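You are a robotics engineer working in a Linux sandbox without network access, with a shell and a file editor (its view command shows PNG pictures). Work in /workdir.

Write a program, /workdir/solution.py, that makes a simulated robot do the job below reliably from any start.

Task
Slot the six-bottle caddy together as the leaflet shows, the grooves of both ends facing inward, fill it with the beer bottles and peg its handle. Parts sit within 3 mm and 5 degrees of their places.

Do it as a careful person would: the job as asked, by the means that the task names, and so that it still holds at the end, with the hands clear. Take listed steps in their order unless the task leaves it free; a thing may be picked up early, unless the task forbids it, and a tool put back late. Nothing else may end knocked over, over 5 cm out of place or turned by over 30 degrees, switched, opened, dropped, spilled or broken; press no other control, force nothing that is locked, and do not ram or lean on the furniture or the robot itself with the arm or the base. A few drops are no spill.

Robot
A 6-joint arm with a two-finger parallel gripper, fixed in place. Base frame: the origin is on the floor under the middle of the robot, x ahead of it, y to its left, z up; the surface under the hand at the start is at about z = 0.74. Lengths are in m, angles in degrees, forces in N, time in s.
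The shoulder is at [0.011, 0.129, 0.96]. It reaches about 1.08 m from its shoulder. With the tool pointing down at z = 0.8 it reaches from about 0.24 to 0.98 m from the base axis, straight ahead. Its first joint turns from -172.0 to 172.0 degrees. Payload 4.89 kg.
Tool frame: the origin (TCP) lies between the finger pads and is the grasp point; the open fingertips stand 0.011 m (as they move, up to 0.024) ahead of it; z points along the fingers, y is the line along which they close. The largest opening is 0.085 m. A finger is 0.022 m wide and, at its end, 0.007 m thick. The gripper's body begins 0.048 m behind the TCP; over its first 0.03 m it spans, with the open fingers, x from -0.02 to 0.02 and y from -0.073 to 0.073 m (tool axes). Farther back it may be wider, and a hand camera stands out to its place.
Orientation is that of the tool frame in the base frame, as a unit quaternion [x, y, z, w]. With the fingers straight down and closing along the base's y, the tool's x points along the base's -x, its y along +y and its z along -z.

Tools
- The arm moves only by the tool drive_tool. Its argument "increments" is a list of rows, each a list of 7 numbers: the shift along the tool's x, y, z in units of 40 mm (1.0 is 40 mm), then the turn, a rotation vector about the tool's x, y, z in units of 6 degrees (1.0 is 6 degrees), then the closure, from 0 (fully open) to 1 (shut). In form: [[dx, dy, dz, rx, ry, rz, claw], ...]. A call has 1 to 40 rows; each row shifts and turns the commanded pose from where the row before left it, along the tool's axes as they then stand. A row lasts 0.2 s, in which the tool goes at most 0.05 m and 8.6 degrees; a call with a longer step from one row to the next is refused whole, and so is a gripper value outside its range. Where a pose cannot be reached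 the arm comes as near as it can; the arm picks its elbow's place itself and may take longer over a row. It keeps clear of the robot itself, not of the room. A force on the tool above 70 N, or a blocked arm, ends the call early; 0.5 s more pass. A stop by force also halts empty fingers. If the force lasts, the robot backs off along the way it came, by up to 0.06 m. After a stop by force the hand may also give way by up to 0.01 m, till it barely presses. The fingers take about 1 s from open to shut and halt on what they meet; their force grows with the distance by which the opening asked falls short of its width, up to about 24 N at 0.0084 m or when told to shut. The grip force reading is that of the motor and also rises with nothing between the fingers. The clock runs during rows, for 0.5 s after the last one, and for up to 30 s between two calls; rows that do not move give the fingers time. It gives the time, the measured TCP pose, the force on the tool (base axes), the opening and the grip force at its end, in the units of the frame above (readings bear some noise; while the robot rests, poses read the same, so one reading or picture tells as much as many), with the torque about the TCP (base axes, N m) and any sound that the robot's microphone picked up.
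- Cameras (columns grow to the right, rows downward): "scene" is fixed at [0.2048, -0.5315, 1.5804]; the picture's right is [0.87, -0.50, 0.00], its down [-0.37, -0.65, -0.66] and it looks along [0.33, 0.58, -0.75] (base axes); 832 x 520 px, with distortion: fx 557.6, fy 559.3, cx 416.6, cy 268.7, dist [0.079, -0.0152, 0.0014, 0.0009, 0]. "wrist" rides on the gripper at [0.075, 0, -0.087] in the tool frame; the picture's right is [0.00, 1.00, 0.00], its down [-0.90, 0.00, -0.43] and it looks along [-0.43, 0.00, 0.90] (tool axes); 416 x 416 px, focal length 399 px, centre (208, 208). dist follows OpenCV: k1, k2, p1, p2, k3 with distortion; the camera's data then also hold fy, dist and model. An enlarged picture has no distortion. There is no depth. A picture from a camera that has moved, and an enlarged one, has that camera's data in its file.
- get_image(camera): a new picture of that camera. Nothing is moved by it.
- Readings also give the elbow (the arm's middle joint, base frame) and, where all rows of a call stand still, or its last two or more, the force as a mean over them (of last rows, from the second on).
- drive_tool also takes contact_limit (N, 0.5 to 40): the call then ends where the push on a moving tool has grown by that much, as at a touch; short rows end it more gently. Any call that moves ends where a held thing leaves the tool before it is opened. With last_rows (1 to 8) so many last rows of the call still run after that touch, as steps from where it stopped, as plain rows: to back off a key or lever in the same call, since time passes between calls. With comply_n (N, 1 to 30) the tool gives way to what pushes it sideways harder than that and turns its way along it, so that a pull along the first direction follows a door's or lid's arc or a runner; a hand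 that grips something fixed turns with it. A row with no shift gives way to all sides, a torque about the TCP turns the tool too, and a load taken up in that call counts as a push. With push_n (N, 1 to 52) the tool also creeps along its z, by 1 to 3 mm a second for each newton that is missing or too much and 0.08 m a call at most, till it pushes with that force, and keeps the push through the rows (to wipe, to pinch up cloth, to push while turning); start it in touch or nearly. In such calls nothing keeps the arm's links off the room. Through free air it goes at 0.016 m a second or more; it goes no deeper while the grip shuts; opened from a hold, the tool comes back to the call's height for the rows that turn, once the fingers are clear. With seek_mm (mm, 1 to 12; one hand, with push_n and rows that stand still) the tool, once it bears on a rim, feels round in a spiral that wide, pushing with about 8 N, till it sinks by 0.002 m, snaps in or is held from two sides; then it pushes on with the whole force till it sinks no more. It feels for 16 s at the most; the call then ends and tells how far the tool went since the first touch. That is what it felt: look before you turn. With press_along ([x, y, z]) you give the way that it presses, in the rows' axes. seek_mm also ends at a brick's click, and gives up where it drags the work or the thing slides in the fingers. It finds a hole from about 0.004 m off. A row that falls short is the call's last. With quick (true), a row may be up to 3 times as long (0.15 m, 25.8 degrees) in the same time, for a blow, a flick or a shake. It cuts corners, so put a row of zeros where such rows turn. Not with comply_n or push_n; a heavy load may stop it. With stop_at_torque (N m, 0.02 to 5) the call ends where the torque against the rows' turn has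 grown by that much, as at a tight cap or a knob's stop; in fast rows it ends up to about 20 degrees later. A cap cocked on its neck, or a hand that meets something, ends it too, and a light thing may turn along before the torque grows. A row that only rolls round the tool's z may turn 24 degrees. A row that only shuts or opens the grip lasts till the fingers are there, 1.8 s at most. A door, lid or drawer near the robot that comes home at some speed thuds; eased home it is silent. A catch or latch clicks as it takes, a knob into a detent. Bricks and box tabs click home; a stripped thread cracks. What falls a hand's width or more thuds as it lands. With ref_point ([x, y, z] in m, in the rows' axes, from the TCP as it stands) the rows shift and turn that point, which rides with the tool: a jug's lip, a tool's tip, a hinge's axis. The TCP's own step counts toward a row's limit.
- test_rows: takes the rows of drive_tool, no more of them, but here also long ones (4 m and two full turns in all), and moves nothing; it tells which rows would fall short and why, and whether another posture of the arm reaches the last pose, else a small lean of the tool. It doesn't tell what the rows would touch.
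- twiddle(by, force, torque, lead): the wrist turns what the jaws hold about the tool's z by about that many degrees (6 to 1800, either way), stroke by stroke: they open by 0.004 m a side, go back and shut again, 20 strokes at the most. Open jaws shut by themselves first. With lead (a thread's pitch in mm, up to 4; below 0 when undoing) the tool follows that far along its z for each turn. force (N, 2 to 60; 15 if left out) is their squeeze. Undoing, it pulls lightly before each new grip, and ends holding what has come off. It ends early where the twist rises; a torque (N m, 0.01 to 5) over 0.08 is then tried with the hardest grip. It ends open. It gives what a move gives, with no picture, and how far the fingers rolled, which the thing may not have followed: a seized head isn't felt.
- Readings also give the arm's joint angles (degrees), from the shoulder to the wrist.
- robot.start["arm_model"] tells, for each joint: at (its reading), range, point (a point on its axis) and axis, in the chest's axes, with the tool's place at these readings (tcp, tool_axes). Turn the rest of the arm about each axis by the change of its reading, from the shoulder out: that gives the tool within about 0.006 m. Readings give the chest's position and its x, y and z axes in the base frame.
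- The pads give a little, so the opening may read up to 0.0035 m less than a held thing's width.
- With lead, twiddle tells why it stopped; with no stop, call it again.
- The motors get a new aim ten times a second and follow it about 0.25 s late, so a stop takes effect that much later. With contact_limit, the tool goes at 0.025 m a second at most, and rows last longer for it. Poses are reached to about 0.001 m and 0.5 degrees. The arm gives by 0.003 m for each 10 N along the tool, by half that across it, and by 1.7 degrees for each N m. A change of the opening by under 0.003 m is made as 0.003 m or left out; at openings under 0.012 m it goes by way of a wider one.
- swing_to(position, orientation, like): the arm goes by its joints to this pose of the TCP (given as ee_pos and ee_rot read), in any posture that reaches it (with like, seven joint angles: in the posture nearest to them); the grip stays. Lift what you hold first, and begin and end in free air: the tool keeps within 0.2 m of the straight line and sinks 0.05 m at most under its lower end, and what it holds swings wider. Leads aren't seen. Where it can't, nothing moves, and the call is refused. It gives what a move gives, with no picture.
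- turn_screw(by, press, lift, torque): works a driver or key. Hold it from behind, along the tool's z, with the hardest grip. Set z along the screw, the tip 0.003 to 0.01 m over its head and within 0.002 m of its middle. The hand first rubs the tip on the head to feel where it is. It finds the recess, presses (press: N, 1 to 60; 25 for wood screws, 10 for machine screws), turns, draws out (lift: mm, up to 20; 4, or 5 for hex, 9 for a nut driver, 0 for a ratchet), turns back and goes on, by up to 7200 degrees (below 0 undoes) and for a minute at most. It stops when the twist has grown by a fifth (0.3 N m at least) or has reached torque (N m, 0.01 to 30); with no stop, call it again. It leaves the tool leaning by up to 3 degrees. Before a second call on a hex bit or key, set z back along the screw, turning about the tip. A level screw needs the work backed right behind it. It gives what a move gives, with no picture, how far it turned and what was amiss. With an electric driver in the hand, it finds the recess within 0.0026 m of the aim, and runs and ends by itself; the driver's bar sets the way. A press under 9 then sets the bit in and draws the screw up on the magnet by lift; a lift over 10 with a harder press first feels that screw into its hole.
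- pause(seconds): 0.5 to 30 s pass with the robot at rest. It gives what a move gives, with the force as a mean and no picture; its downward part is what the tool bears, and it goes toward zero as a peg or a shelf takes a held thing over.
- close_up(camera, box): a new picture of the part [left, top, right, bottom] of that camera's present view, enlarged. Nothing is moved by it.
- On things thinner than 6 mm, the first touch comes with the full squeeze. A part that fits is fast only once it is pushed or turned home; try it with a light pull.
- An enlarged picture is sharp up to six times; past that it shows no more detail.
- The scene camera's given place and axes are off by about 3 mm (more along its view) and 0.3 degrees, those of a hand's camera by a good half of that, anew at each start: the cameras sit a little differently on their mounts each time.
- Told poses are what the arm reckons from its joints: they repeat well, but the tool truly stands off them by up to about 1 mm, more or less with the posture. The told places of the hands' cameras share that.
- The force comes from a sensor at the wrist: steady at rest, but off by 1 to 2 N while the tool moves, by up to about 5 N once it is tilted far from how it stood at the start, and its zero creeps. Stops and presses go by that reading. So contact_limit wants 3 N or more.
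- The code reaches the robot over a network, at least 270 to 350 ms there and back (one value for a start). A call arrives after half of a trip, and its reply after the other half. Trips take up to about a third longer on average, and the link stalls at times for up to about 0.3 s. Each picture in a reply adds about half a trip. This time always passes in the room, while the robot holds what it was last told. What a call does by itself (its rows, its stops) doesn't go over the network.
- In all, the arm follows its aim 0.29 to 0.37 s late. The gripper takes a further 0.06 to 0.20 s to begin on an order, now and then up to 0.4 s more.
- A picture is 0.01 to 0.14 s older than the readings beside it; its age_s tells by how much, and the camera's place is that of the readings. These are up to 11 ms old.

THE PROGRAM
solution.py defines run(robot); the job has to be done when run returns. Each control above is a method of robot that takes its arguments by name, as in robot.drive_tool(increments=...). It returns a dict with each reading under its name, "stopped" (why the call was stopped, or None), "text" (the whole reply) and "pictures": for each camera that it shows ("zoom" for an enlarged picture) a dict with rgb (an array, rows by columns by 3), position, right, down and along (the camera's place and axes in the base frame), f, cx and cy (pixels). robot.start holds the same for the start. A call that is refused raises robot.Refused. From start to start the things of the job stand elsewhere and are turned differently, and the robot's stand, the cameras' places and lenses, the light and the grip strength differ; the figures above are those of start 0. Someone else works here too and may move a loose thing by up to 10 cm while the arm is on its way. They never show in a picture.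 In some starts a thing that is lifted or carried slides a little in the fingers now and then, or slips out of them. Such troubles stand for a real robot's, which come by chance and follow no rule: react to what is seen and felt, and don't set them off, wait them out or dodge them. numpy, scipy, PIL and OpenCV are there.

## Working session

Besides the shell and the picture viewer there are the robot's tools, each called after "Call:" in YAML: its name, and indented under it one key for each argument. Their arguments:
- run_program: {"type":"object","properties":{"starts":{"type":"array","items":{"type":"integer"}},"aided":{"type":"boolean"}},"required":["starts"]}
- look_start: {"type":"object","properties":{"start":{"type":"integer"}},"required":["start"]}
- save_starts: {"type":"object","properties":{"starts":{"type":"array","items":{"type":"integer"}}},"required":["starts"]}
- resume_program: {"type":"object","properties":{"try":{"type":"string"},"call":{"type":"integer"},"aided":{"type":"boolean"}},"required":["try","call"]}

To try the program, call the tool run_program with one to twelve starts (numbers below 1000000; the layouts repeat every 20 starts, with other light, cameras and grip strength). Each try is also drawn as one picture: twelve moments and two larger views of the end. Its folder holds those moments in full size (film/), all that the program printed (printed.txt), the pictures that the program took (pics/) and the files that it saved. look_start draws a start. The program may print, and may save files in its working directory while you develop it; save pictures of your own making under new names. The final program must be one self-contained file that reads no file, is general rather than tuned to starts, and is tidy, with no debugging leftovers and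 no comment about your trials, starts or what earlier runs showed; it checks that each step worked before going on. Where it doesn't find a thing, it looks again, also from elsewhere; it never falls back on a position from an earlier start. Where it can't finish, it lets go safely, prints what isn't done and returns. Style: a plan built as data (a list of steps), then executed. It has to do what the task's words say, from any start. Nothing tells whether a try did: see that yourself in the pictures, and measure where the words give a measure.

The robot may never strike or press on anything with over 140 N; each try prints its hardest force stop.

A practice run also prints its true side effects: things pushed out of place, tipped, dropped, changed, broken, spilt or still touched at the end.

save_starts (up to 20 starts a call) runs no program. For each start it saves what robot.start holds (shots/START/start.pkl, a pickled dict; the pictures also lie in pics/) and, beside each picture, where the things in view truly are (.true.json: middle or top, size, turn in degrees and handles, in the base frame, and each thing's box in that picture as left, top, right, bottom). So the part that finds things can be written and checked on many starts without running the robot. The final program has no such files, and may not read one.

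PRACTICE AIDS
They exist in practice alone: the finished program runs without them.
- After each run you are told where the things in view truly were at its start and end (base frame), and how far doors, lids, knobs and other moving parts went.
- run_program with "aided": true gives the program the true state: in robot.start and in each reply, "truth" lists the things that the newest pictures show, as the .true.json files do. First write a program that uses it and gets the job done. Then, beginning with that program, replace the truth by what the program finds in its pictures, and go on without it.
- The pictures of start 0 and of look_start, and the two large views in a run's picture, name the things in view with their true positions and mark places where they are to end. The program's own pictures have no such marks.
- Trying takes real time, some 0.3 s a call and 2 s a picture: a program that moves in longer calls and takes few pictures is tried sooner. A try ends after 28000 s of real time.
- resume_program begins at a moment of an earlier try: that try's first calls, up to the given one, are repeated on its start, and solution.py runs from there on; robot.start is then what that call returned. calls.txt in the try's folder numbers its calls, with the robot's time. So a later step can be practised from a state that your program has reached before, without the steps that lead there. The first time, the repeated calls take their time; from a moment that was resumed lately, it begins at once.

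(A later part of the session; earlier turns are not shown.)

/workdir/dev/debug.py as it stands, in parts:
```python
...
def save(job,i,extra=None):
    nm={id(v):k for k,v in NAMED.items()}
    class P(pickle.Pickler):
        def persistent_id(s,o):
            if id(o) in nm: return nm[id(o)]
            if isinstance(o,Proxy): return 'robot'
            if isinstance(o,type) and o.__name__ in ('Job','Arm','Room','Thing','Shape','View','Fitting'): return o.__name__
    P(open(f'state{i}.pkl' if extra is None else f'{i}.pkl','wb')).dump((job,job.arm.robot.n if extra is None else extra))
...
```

View /workdir/runs/059_start240/film.png

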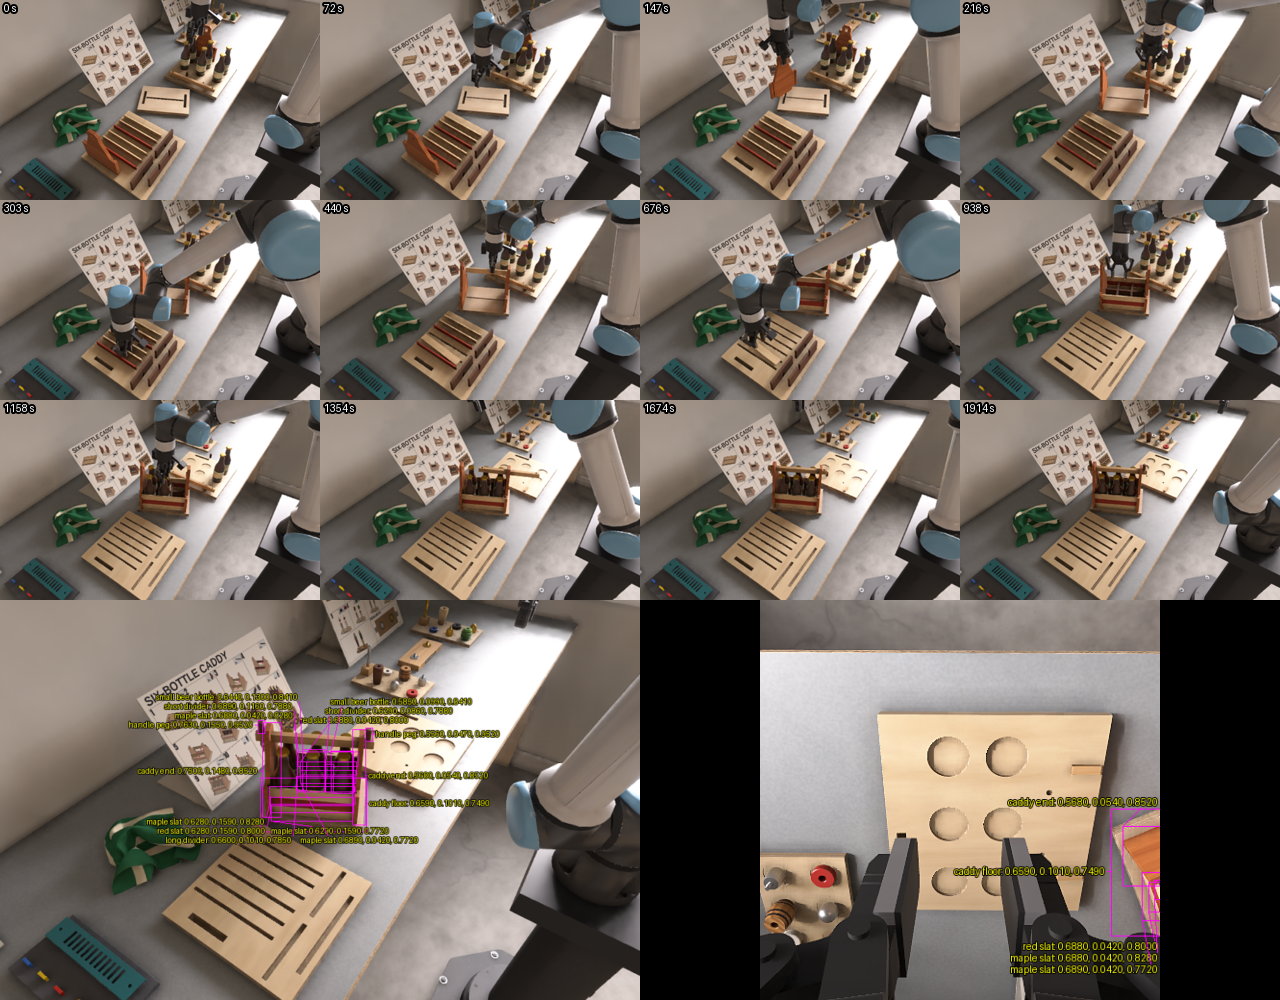

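```bash
cat > /tmp/m12.py <<'E'
import numpy as np
# floor, yaw, ends, pegs, then (x,y,|ex|,|ey|) of the other listed parts
S,Sd,B,L=(0,66),(33.5,0),None,(0,0)
D={
301:((769,193),-171,[(668,178),(870,209)],[(654,176),(885,211)],[(780,128),(780,128),(760,259),(760,258),(760,259)],[(769,194),(736,189),(803,198)],[(697,215),(764,226),(830,236)]),
237:((646,194),-86,[(639,296),(652,91)],[(651,78),(638,311)],[(711,198),(580,190)],[(647,161),(643,228)],[(616,125),(613,192),(607,259),(683,129),(678,196)]),
238:((700,77),-173,[(802,89),(598,65)],[(584,63),(816,91)],[(708,11),(707,12),(692,143)],[(667,73),(733,81)],[(629,102),(695,110),(762,118),(637,36),(703,44)]),
239:((660,138),-92,[(663,240),(657,36)],[(657,22),(663,256)],[(726,135),(726,136),(595,140)],[(660,138),(659,104),(662,172)],[(624,72),(627,139),(629,206)]),
240:((659,101),-153,[(750,148),(568,54)],[(556,47),(763,155)],[(628,159),(629,159),(688,42),(689,42)],[(660,101),(629,86),(689,116)],[(585,99),(644,130)]),
242:((706,80),-87,[(702,182),(711,-23)],[(712,-37),(701,196)],[(773,82),(641,76),(641,77)],[(707,80),(708,46),(705,113)],[(677,11),(672,78),(669,145),(743,14)]),
243:((652,70),-164,[(750,98),(554,42)],[(540,37),(764,103)],[(671,6),(671,7),(635,133)],[(652,70),(620,61),(685,79)],[(578,83),(644,102)]),
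244:((748,140),-88,[(753,37),(744,242)],[(754,23),(744,256)],[(815,143),(683,137)],[(750,107),(746,174)],[(718,73),(715,139),(712,205),(786,74),(782,141)]),
245:((758,101),2,[(656,98),(861,104)],[(642,98),(875,104)],[(760,36),(761,36),(757,167),(756,167)],[(758,102),(725,100),(791,103)],[(690,132),(757,135)]),
246:((612,131),-93,[(617,233),(607,28)],[(606,14),(617,247)],[(678,129),(547,135),(546,135),(547,134)],[(612,130),(610,97),(614,163)],[(576,65),(579,131),(581,198)]),
247:((641,180),-99,[(625,79),(657,281)],[(623,64),(659,295)],[(706,170),(576,190)],[(636,147),(646,213)],[(598,119),(607,184),(617,251),(663,108),(674,174)]),
253:((593,145),-4,[(695,137),(491,153)],[(476,153),(709,135)],[(588,79),(598,210),(598,211)],[(593,145),(560,147),(626,142)],[(528,183),(595,178),(663,173),(523,117)])}
for s,(c,a0,ends,pegs,sl,dv,bt) in D.items():
    d=np.subtract(*ends); a=np.degrees(np.arctan2(d[1],d[0])); a=np.radians(a0+np.clip((a-a0+90)%180-90,-.5,.5))
    R=np.array([[np.cos(a),np.sin(a)],[-np.sin(a),np.cos(a)]])
    def err(P,xs,y):
        Lc=np.abs((np.array(P)-c)@R.T)
        return max(min(np.hypot(p[0]-x,p[1]-y) for x in xs) for p in Lc)
    print(s,'ends %.1f pegs %.1f slats %.1f dividers %.1f bottles %.1f'%(err(ends,[102.3],0),err(pegs,[116.7],0),err(sl,[0],66),err(dv,[0,33.5],0),err(bt,[0,67],33.5)))
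E
python3 /tmp/m12.py; cd /workdir; grep -n -E "^(END_X|PEG_X|GROOVE_Y|NOTCH_X)|GROOVE_Y.*=|NOTCH_X.*=" solution.py | head -5; head -5 runs/059_start240/calls.txt | cut -c1-200; ls runs/059_start240/pics | wc -l; ls runs/059_start240/pics | grep scene | head -60
```

```text
301 ends 0.5 pegs 0.8 slats 1.3 dividers 1.1 bottles 1.2
237 ends 1.0 pegs 2.4 slats 0.9 dividers 1.2 bottles 1.4
238 ends 0.4 pegs 0.4 slats 0.9 dividers 0.3 bottles 1.1
239 ends 0.3 pegs 1.4 slats 1.1 dividers 1.1 bottles 0.5
240 ends 0.1 pegs 0.8 slats 1.3 dividers 1.0 bottles 1.4
242 ends 0.9 pegs 1.0 slats 1.4 dividers 1.0 bottles 1.6
243 ends 0.4 pegs 1.0 slats 1.2 dividers 0.8 bottles 1.2
244 ends 1.0 pegs 1.2 slats 1.1 dividers 0.8 bottles 1.7
245 ends 0.7 pegs 0.8 slats 1.4 dividers 1.1 bottles 0.5
246 ends 0.8 pegs 0.9 slats 1.2 dividers 1.5 bottles 1.7
247 ends 0.0 pegs 0.8 slats 0.4 dividers 0.3 bottles 1.5
253 ends 0.0 pegs 1.3 slats 0.8 dividers 0.7 bottles 1.0
177:END_X, GROOVE_Y, NOTCH_X, PEG_X = 102.3, 65.75, 33.6, 116.7
1 4.5 s drive_tool
2 4.8 s get_image
3 9.8 s drive_tool
4 10.1 s get_image
5 14.5 s drive_tool
768
000_scene.json
000_scene.png
```

```bash
cd /workdir; python3 - <<'E'
from PIL import Image, ImageDraw
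S=[301,237,238,239,240,242,243,244,245,246,247,253]
import glob
W=Image.new('RGB',(4*480,3*300))
for i,s in enumerate(S):
    f=sorted(glob.glob(f'runs/059_start{s}/film/*.png'))[-1]
    im=Image.open(f).convert('RGB'); print(s,f,im.size)
    im=im.resize((480,300),Image.LANCZOS); ImageDraw.Draw(im).text((4,4),str(s),fill=(255,255,0))
    W.paste(im,((i%4)*480,(i//4)*300))
W.save('view/final_ends.png')
E
```

```text
301 runs/059_start301/film/11_1723s.png (640, 400)
237 runs/059_start237/film/11_1807s.png (640, 400)
238 runs/059_start238/film/11_1495s.png (640, 400)
239 runs/059_start239/film/11_1449s.png (640, 400)
240 runs/059_start240/film/11_1914s.png (640, 400)
242 runs/059_start242/film/11_1605s.png (640, 400)
243 runs/059_start243/film/11_1472s.png (640, 400)
244 runs/059_start244/film/11_1659s.png (640, 400)
245 runs/059_start245/film/11_1478s.png (640, 400)
246 runs/059_start246/film/11_1418s.png (640, 400)
247 runs/059_start247/film/11_1525s.png (640, 400)
253 runs/059_start253/film/11_1549s.png (640, 400)
```

View /workdir/view/final_ends.png

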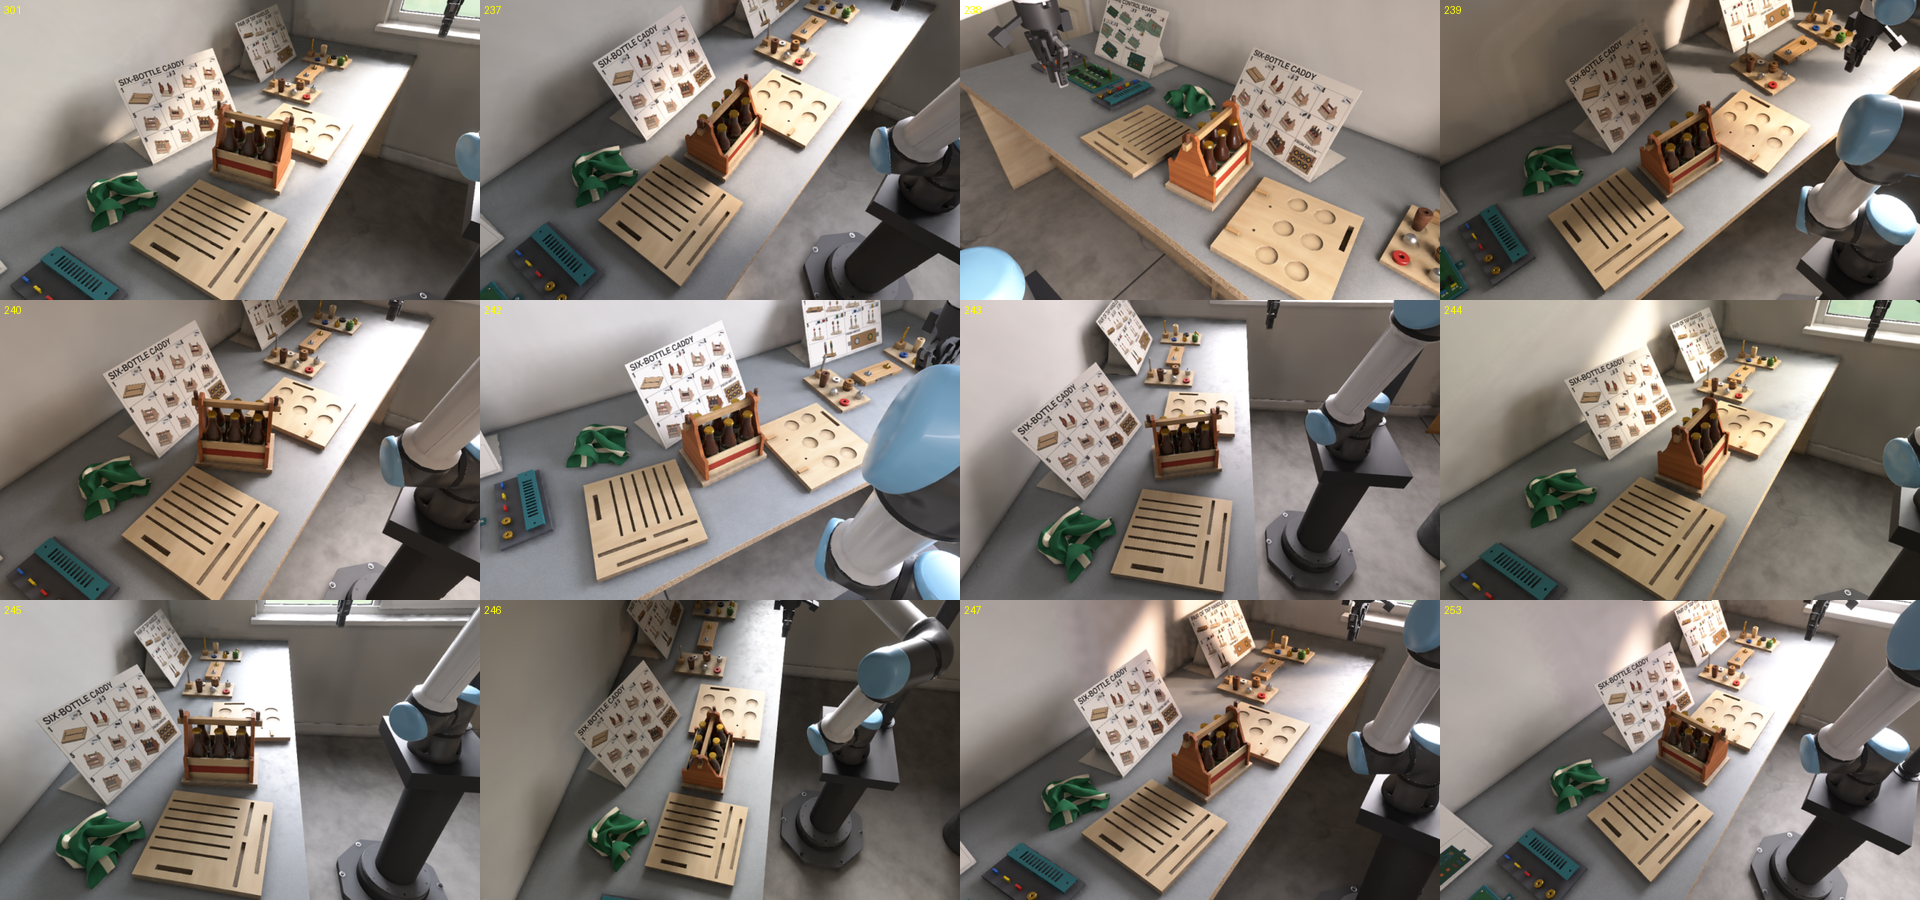

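```bash
cd /workdir; ls dev; ls runs/059_start240/pics | head -8; cat runs/059_start240/pics/$(ls runs/059_start240/pics | grep json | sed -n 5p); echo; sed -n 1050,1420p solution.py
```

```text
base.py
build.sh
cal1.py
cal2.py
crop.py
debug.py
dims.py
drops.py
feas.py
final.sh
forcelean.py
forcetrim.py
holds.py
holdtest.py
holdview.py
hv.py
layouts.py
lean.py
leans.py
lib.py
rematch.py
replay.py
seg.sh
show.py
slides.py
slidetest.py
sum.sh
t1.py
t2.py
t3.py
t4.py
t5.py
t6.py
tail.sh
taps.py
tb.py
tcommon.py
tips.py
truth.py
util.py
000_scene.json
000_scene.png
000_wrist.json
000_wrist.png
002_wrist.json
002_wrist.png
005_wrist.json
005_wrist.png
{"position": [0.3551, 0.4598, 1.2779], "right": [0.002, 1.0, 0.0024], "down": [0.9045, -0.0028, 0.4265], "along": [0.4265, 0.0013, -0.9045], "f": 399.2, "cx": 208.0, "cy": 208.0, "age_s": 0.048}

class Site:
    """The arm, what it holds and what it knows of the table."""

    def __init__(self, robot):
        self.arm, self.room = Arm(robot), Room()
        self.floor, self.trays, self.rise = None, [], 0.0
        self.load, self.gripped, self.backdrop = None, None, None
        self.surveys, self.ends_lean, self.least_support = 0, False, 0.6

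    def members(self, base):
        return [thing for thing in self.room.things if thing.base is base]

    def built(self, *kinds):
        return [thing for thing in self.members(self.floor) if thing.kind in kinds or not kinds]

    def spare(self, kind):
        return [thing for thing in self.room.things if thing.kind is kind and thing.base is not self.floor]

    def group(self, base, *but):
        """The floor or a tray with the parts that are firm on it, as one shape, and everything else."""
        wobbly = (PEGS, BOTTLES if base is self.floor else ENDS)
        firm = [base] + [thing for thing in self.members(base) if thing not in but and thing.kind not in wobbly]
        shape = assembly((thing.shape, inverse(base.pose) @ thing.pose) for thing in firm)
        return shape, self.room.bodies(*but, *firm)

    def move_group(self, base, T):
        change = T @ inverse(base.pose)
        for thing in (base, *self.members(base)):
            thing.pose = change @ thing.pose

    def level(self, base):
        return (FLOOR_Z if base is self.floor else TRAY_Z) + self.rise

    def check(self, stopped):
        """Passes on why a move stopped, unless the part has gone from the fingers."""
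        if self.load:
            part, hold = self.load
            part.pose = self.arm.pose @ hold
            if self.arm.width < part.kind.width(inverse(hold)) / 2:
                self.load, self.backdrop = None, None
                raise Missing(f"the {part.kind.name} slipped out of the fingers", part)
        return stopped

    def go(self, goal):
        path = self.room.route(self.arm.pose, goal, self.arm.width, self.load)
        if path is None:
            raise Trouble("no clear way for the hand")
        if self.check(self.arm.drive(path)):
            raise Trouble("the hand met something on its way")

    def shift(self, offset, step=10.0, **options):
        return self.check(self.arm.shift(offset, step, **options))

    def tour(self, goals, clearance=20):
        """Takes the hand to each of those poses that it can get to."""
        for T in goals:
            if handy(T) and self.room.gaps([T], self.arm.width, self.load)[0] > clearance and \
                    self.room.route(self.arm.pose, T, self.arm.width, self.load):
                self.go(T)
                yield T

    def visit(self, target, distance, sides):
        return self.tour(vantage(target, distance, *side) for side in sides)

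    def all_round(self, points, distance, count):
        """Enlarged pictures of the points from that many sides."""
        middle = points.mean(0)
        stops = islice(self.visit(middle, distance, SIDES[1:]), count)
        return [self.arm.look(middle + 1.1 * (points - middle), 160) for _ in stops]

    def park(self):
        """Takes the hand up and out of the scene camera's way."""
        self.go(tool_pose([380, -np.sign(self.arm.scene["position"][1]) * 250, 1150]))

    def survey(self):
        """Finds the floor and both trays with what they hold; each new survey looks from elsewhere."""
        arm, self.room, self.trays = self.arm, Room(), []
        x, aside = 430 + 45 * (self.surveys % 4), 70 * (-1) ** self.surveys * (self.surveys > 0)
        self.surveys += 1
        stops = sorted((-280, 90, 460), reverse=bool(arm.pose[1, 3] > 90))
        views = [arm.look() for _ in self.tour(tool_pose([x, y + aside, 1190]) for y in stops)]

        def find(shape, z, turn, what):
            fit = spot(views, shape, [pose(z=z, yaw=a) for a in range(0, turn, 4)], (400, 950), (-550, 700), 5)[0]
            if fit.support() < 0.3:
                raise Trouble(f"{what} was not found")
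            return fit.pose

        floor = find(FLOOR, FLOOR_Z, 180, "the caddy's floor")
        self.floor = self.room.add(FLOOR, floor @ pose(yaw=0 if floor[:3, 0] @ (floor[:3, 3] - BASE) > 0 else 180))
        self.room.add(LEAFLET, pose(*floor[:2, 3], TABLE_Z))
        for contents in (BOARD_TRAY, BOTTLE_TRAY):
            whole = assembly([(TRAY, np.eye(4)), *((kind.shape, seat) for kind, seat in contents)])
            tray = self.room.add(TRAY, find(whole, TRAY_Z, 360, "a tray"))
            for kind, seat in contents:
                self.room.add(kind.shape, tray.pose @ seat, kind, (tray, seat), tray)
            self.trays.append(tray)
        self.calibrate()
        views = [self.find_group(tray) for tray in self.trays]
        if None in views:
            raise Trouble("a tray has moved")
        self.tell_slats(views[0])

    def tell_slats(self, view):
        """Two slats are clearly redder than the others."""
        def redness(slat):
            points = apply(slat.pose, corners(np.linspace(-80, 80, 9), [0], 0))
            red, green, blue = np.median(view.sample(view.project(points)[None])[0], axis=0)
            return red / (green + blue)

        slats = sorted(self.spare(MAPLE), key=redness)
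        if redness(slats[-2]) < redness(slats[-3]) + 0.08:
            raise Trouble("the red slats were not found")
        slats[-1].kind = slats[-2].kind = RED

    def calibrate(self):
        """Finds how both cameras truly sit, from the floor seen from several sides."""
        arm, floor = self.arm, self.floor.pose
        others = self.room.bodies(self.floor)
        sides = ((340, 0, -25), (430, 60, 18), (450, 100, 0), (220, 100, 0), (220, 0, 0), (220, -100, 0),
                 (450, -100, 0), (430, -60, 18))
        views = [arm.look(apply(floor, FLOOR.skin)) for _ in self.tour(vantage(floor[:3, 3], *side) for side in sides)]

        def seen_by(view):
            return lambda v: view.camera @ inverse(view.told @ motion(v[6:])) @ floor @ motion(v[:6])

        fit = adjust([(view, FLOOR, seen_by(view)) for view in views], others,
                     (5, 5, 0.3, 0.05, 0.05, 3, 2, 2, 2, 0.25, 0.25, 0.25), (11, *WIDE))
        if len(views) < 3 or min(map(fit.support, range(len(views)))) < 0.2:
            raise Trouble("the caddy's floor has moved")
        arm.hand_fix, floor = motion(fit.values[6:]), floor @ motion(fit.values[:6])
        self.floor.pose, self.rise = floor, floor[2, 3] - FLOOR_Z
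        self.park()
        arm.scene_fix = np.eye(4)
        view = arm.look_from_afar(apply(floor, FLOOR.skin * 1.2))
        guess, = search([view], FLOOR, [shifted(floor, -floor[:3, 3] * [1, 1, 0])], about(25, floor[0, 3]),
                        about(25, floor[1, 3]), 2, 1)
        fit = fit_pose([view], FLOOR, guess, (3, 3, 3, 0.2, 0.2, 0.3), others)
        if fit.support() < 0.3:
            raise Trouble("the caddy's floor has moved")
        arm.scene_fix = floor @ inverse(fit.pose)

    def views(self, *things):
        """A picture from the hand, and one from afar of those things, framed like the backdrop if there is one."""
        near = self.arm.look()
        self.check(None)
        points = np.concatenate([apply(thing.pose, thing.shape.skin) for thing in things])
        return near, self.arm.look_from_afar(self.backdrop.subject if self.backdrop else points)

    def sight(self, base, *loose, broadside=False):
        """Measures a group, the loose (thing, sigmas) and the held part against each other with both cameras.

        Tells for each loose thing how well it was seen.
        """
        loose = list(loose) + ([(self.load[0], IN_HAND)] if self.load else [])
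        ends = [thing for thing in self.members(base) if thing.kind is ENDS]
        views = self.views(base, *ends, *(thing for thing, _ in loose))
        ends = ends if base is self.floor and self.ends_lean else []
        self.lean(ends, views)
        loose = [(end, LEANING) for end in ends] + loose
        supports = self.match(base, loose, *views)
        if self.backdrop and self.new_hold(*views, broadside):
            supports = self.match(base, loose, *views)
        return supports[len(ends):]

    def lean(self, ends, views):
        """Measures how far each of those ends leans in its mortise, if the views show it well."""
        for end in ends:
            upright = self.floor.pose @ end.seat
            fit = likeliest(views, END, upright, (1, 1, 1, 0, 3, 0), (1, 1, 1, 0, 1, 0), self.room.bodies(end))
            if fit.support() > 0.6 and fit.shown.sum() > 40:
                end.pose = upright @ motion(vector(inverse(upright) @ fit.pose) * [0, 0, 0, 0, 1, 0])

    def match(self, base, loose, near, far):
        """The fit behind sight; it also sets the far view's camera right."""
        things = [thing for thing, _ in loose]
        shape, others = self.group(base, *things)
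        origin = pose(*base.pose[:2, 3], self.level(base), heading(base.pose))

        def group(v):
            return origin @ motion(v[6:12])

        def placer(k, thing):
            if self.load and thing is self.load[0]:
                pads, held = self.arm.pads(), self.arm.pose @ self.gripped
                return lambda v: about_frame(pads, v[k:k + 6]) @ held
            rest = inverse(base.pose) @ thing.pose
            return lambda v: group(v) @ about_frame(levelled(rest), v[k:k + 6]) @ rest

        def from_afar(place):
            return lambda v: about_frame(origin, v[:6]) @ place(v)

        shapes = [shape] + [thing.shape for thing in things]
        places = [group] + [placer(12 + 6 * k, thing) for k, thing in enumerate(things)]
        fars = [far] * len(things) + [far.since(self.backdrop)]
        sightings = [sighting for shape, place, view in zip(shapes, places, fars)
                     for sighting in ((near, shape, place), (view, shape, from_afar(place)))]
        sigmas = np.concatenate([SCENE, GROUP, *(s for _, s in loose)])
        fit = adjust(sightings, others, sigmas, NEAR)
        if min(fit.support(0), fit.support(1)) < 0.75:
            wider = adjust(sightings, others, sigmas, (12, *WIDE))
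            if (wider.agreed - fit.agreed)[:2].sum() > 0.15 * fit.shown[:2].sum() + 8:
                fit = wider
        caddy = slice(2 + 2 * sum(sigmas is LEANING for _, sigmas in loose))
        if base is self.floor and fit.support(caddy) < self.least_support:
            raise Missing("the caddy is not where it was", base)
        poses = [place(fit.values) for place in places]
        if fit.support(slice(2)) > 0.4:
            self.move_group(base, poses[0])
        for thing, T in zip(things, poses[1:]):
            thing.pose = T
        if self.load:
            self.load = things[-1], inverse(self.arm.pose) @ poses[-1]
        far.camera = inverse(about_frame(origin, fit.values[:6])) @ far.camera
        return [fit.support(slice(2 * k, 2 * k + 2)) for k in range(1, len(shapes))]

    def new_hold(self, near, far, broadside):
        """Looks for a hold that fits the views better, as after a slide in the fingers; tells whether it took one."""
        part, pads = self.load[0], self.arm.pads()
        views, others = (near, far.since(self.backdrop)), self.room.bodies(part)
        now = fit_pose(views, part.shape, part.pose, IN_HAND, others, NEAR[-1:], pads)

        def gain(fit):
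            """How many more edge points agree than it takes to be sure; the far view tells most."""
            needed = 8 + 0.08 * now.shown[1]
            if broadside:
                needed = np.clip(3 * travel(part.shape, fit.pose, now.pose) - 7, 0, needed)
            near_gain, far_gain = (fit.agreed - fit.shown - now.agreed + now.shown)[0], fit.agreed[1] - now.agreed[1]
            return far_gain + near_gain - needed if fit.support(1) > 0.5 and (broadside or far_gain > 10) else -1

        spans = (60 if broadside and not part.kind.is_round() else 4, 0, 20, 0, 20, 0)
        best = max(scour(views, part.shape, part.pose, spans, SLID, others, pads), key=gain)
        if gain(best) > 0 or broadside:
            self.gripped = inverse(self.arm.pose) @ (best if gain(best) > 0 else now).pose
        return gain(best) > 0

    def find_group(self, base):
        """Looks from side after side for the caddy or a tray round its last place; gives the view that shows it."""
        shape, others = self.group(base)
        stances = [pose(z=self.level(base), yaw=heading(base.pose) + turn) for turn in range(-44, 45, 4)]
        for _ in self.visit(base.pose[:3, 3], 520, SIDES):
            views = [self.arm.look(), self.arm.look_from_afar(apply(base.pose, circle(300, 50, 8)))]
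            fit = spot(views, shape, stances, *(about(140, v) for v in base.pose[:2, 3]), 4, others)[0]
            if fit.support() > 0.5:
                self.move_group(base, fit.pose)
                return views[0]
        return None

    def find_part(self, part):
        """Whether a part is found again; the more places show nothing better, the less it takes to be sure."""
        best = NOTHING
        for count, (share, T) in enumerate(self.findings(part)):
            doubt = 0.14 * sum(travel(part.shape, T, missed) < 30 for missed in part.misses) if share else 0
            best = max(best, (share - doubt, T), key=first)
            if best[0] > max(0.75 - 0.07 * count, 0.55):
                part.pose, part.base = best[1], None
                return True
        return False

    def findings(self, part):
        """What is seen of a part where it was last and in its tray, then round these places, and then farther off."""
        (tray, seat), last, kind = part.home, part.pose, part.kind
        part.pose = tray.pose @ seat
        self.find_group(tray)
        places = [last] * (part.base is not tray) + [tray.pose @ seat]
        level, askew = ((4, 4, 0, 0, 0, 8), FLAT), ((4, 4, 8, 8, 8, 4), ASKEW)
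        for T in (T for T in places if self.room.gap(apply(T, part.shape.skin), part) < 20):
            if kind.is_round() or T[2, 2] < 0.9:
                yield self.examine(part, [T], *[level] * (not kind.is_round()), askew)
                continue
            foot = along(T, z=kind.tips[0, 2])
            leaning = [about_frame(foot, [0, 0, 6, lean, 0, 0]) @ T for lean in (-48, -32, -16, 16, 32, 48)]
            guesses = [along(T, x, 0, 8) for x in (0, -25, 25, -50, 50)] + leaning * (kind is LONG)
            yield self.examine(part, guesses, ((14, 5, 10, 8, 10, 2), ASKEW))
        if kind.shape is SLAT:
            yield self.examine(part, places[-1:], ((2, 1, 0, 4, 0, 0), (1.5, 1, 0.5, 3, 0.3, 0.5)), sunk=True)
        ring = circle(200, 0, 8) + (tray.pose if part.base is tray else last)[:3, 3]
        spots = [T[:3, 3] for T in places] + sorted(ring, key=lambda place: np.linalg.norm(place - last[:3, 3]))
        ranges = [level] if kind is PEGS else [level, askew]
        for sides, (x, y, _) in product((SIDES, SIDES[5::-1]), spots):
            stops = islice(self.visit(np.array([x, y, TABLE_Z]), 420, sides), 1 if kind is PEGS else 3)
            views = [self.arm.look() for _ in stops]
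            for T in self.strays(part, views, x, y) if views else ():
                reversed_ = about_frame(pose(*apply(T, part.shape.skin).mean(0)), [0, 0, 0, 0, 0, 180]) @ T
                yield self.examine(part, [T, reversed_][:1 + (T[2, 2] < 0.5)], *ranges, stray=kind is not PEGS)
            yield NOTHING

    def novel(self, views, part):
        """The views without the edges of the other things and of the slots, between which a slat would seem to lie."""
        return [view.less([*self.room.bodies(part), (slots(BOARD_TRAY), self.trays[0].pose)]) for view in views]

    def strays(self, part, views, x, y):
        """The likeliest poses of a part that may lie round that place; pegs are told by their colour."""
        near, others = views[0], self.room.bodies(part, *self.trays)
        levels = [TABLE_Z, TRAY_Z] + [TRAY_Z + SLAT_RISE] * (part.kind is ENDS)
        stances = [shifted(T, UP * (z + self.rise)) for T in part.kind.rests() for z in levels]

        def possible(T):
            points = apply(T, part.shape.skin)
            middle = points.mean(0, keepdims=True)
            in_caddy = np.all(np.abs(apply(inverse(self.floor.pose), middle)[0, :2]) < (123, 85))
            unseen = part.kind is PEGS and hidden(middle, near.camera[:3, 3], [*others, *near.blockers], 0)[0]
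            rests = self.room.gap(points, part) < 4.5 and self.room.gap(core(points), part) > 0
            return rests and not in_caddy and not unseen

        if part.kind is PEGS:
            return spot_reddish(near, PEG, stances, possible)
        views = self.novel(views, part)
        fits = spot(views, part.shape, stances, about(150, x), about(150, y), 3, others, 14, possible)
        found = [(evidence(views, part.shape, fit.pose, others), fit.pose) for fit in fits]
        found.sort(key=first, reverse=True)
        return apart(part.shape, [T for share, T in found if share > 0.5], 10, 2)

    def examine(self, part, guesses, *ranges, sunk=False, stray=False):
        """How plainly the part shows from several close views at the best pose round the guesses; and that pose.

        A range holds spans and sigmas; a later one counts only if the earlier ones show too little.
        Trays hide only a part that is taken to be sunk in one.
        """
        points, best = np.concatenate([apply(T, part.shape.skin) for T in guesses]), NOTHING
        away = 240 + np.ptp(part.shape.skin, axis=0).max() * 0.6
        views = self.all_round(points, away, 2 if part.kind is PEGS else 3)
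        views = self.novel(views, part) if stray else views
        others = self.room.bodies(part, *(() if sunk else self.trays))
        for spans, sigmas in ranges:
            if len(views) > 1 and best[0] < 0.75:
                fit = max((likeliest(views, part.shape, T, spans, sigmas, others) for T in guesses), key=Fit.merit)
                share = evidence(views, part.shape, fit.pose, others)
                if part.kind is PEGS and part.base is not self.floor:
                    share = fit.support() > 0.55 and all(
                        overlap(view, reddish(view, away), PEG, fit.pose) > 0.45 for view in views)
                skin, belied = apply(fit.pose, part.shape.skin), np.any(fit.agreed < 0.5 * fit.shown - 3)
                clear = self.room.gap(core(skin), part, *self.trays) > -1 and skin[:, 2].min() > TABLE_Z + self.rise - 4
                if clear and (sunk or not belied):
                    best = max(best, (share, fit.pose), key=first)
        return best
# ---------------------------------------------------------------- fitting a part

DOWNWARD, FORWARD = np.array([0.0, 0.0, -1.0]), np.array([1.0, 0.0, 0.0])
STANDOFF, LEAD_IN, HOVER, FREE = 45.0, 17.0, 5.0, np.inf
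AFLOAT = pose(z=1.1)  # lifts the handle from the bottom of the holes to their middle
ARM_GIVE = 0.3        # in mm for each N along the tool


class Guesses:
    """Where an opening may truly be, as shifts and turns of the seat, narrowed down by tries that missed."""

    def __init__(self, tips, way, play):
        rng = np.random.default_rng(0)
        scatter = rng.normal(size=(600, 4)) * rng.choice([0.45, 0.9], size=(600, 1))
        scatter[0] = 0
        scale = np.where(np.isfinite(play), np.clip(np.array(play) / 0.55, 1, 3), 0)
        self.tips, self.play = tips, play
        self.offsets = np.column_stack([scatter[:, :3] * scale, scatter[:, 3:] * 0.2 * way])
        self.places = np.array([apply(motion(v), tips) for v in self.offsets])
        self.weights = np.ones(len(scatter))

    def fits(self, place, tips=slice(None)):
        return np.all(np.abs(self.places - place)[:, tips] < self.play, axis=(1, 2))

    def best(self):
        if np.all(self.weights == 1):
            return np.eye(4)
        return motion(self.offsets[np.argmax([self.weights @ self.fits(place) for place in self.places])])

    def missed(self, T, blamed):
        place = apply(T, self.tips)
        self.weights = self.weights * np.where(self.fits(place), 0.2, np.where(self.fits(place, blamed), 0.4, 0.99))
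```

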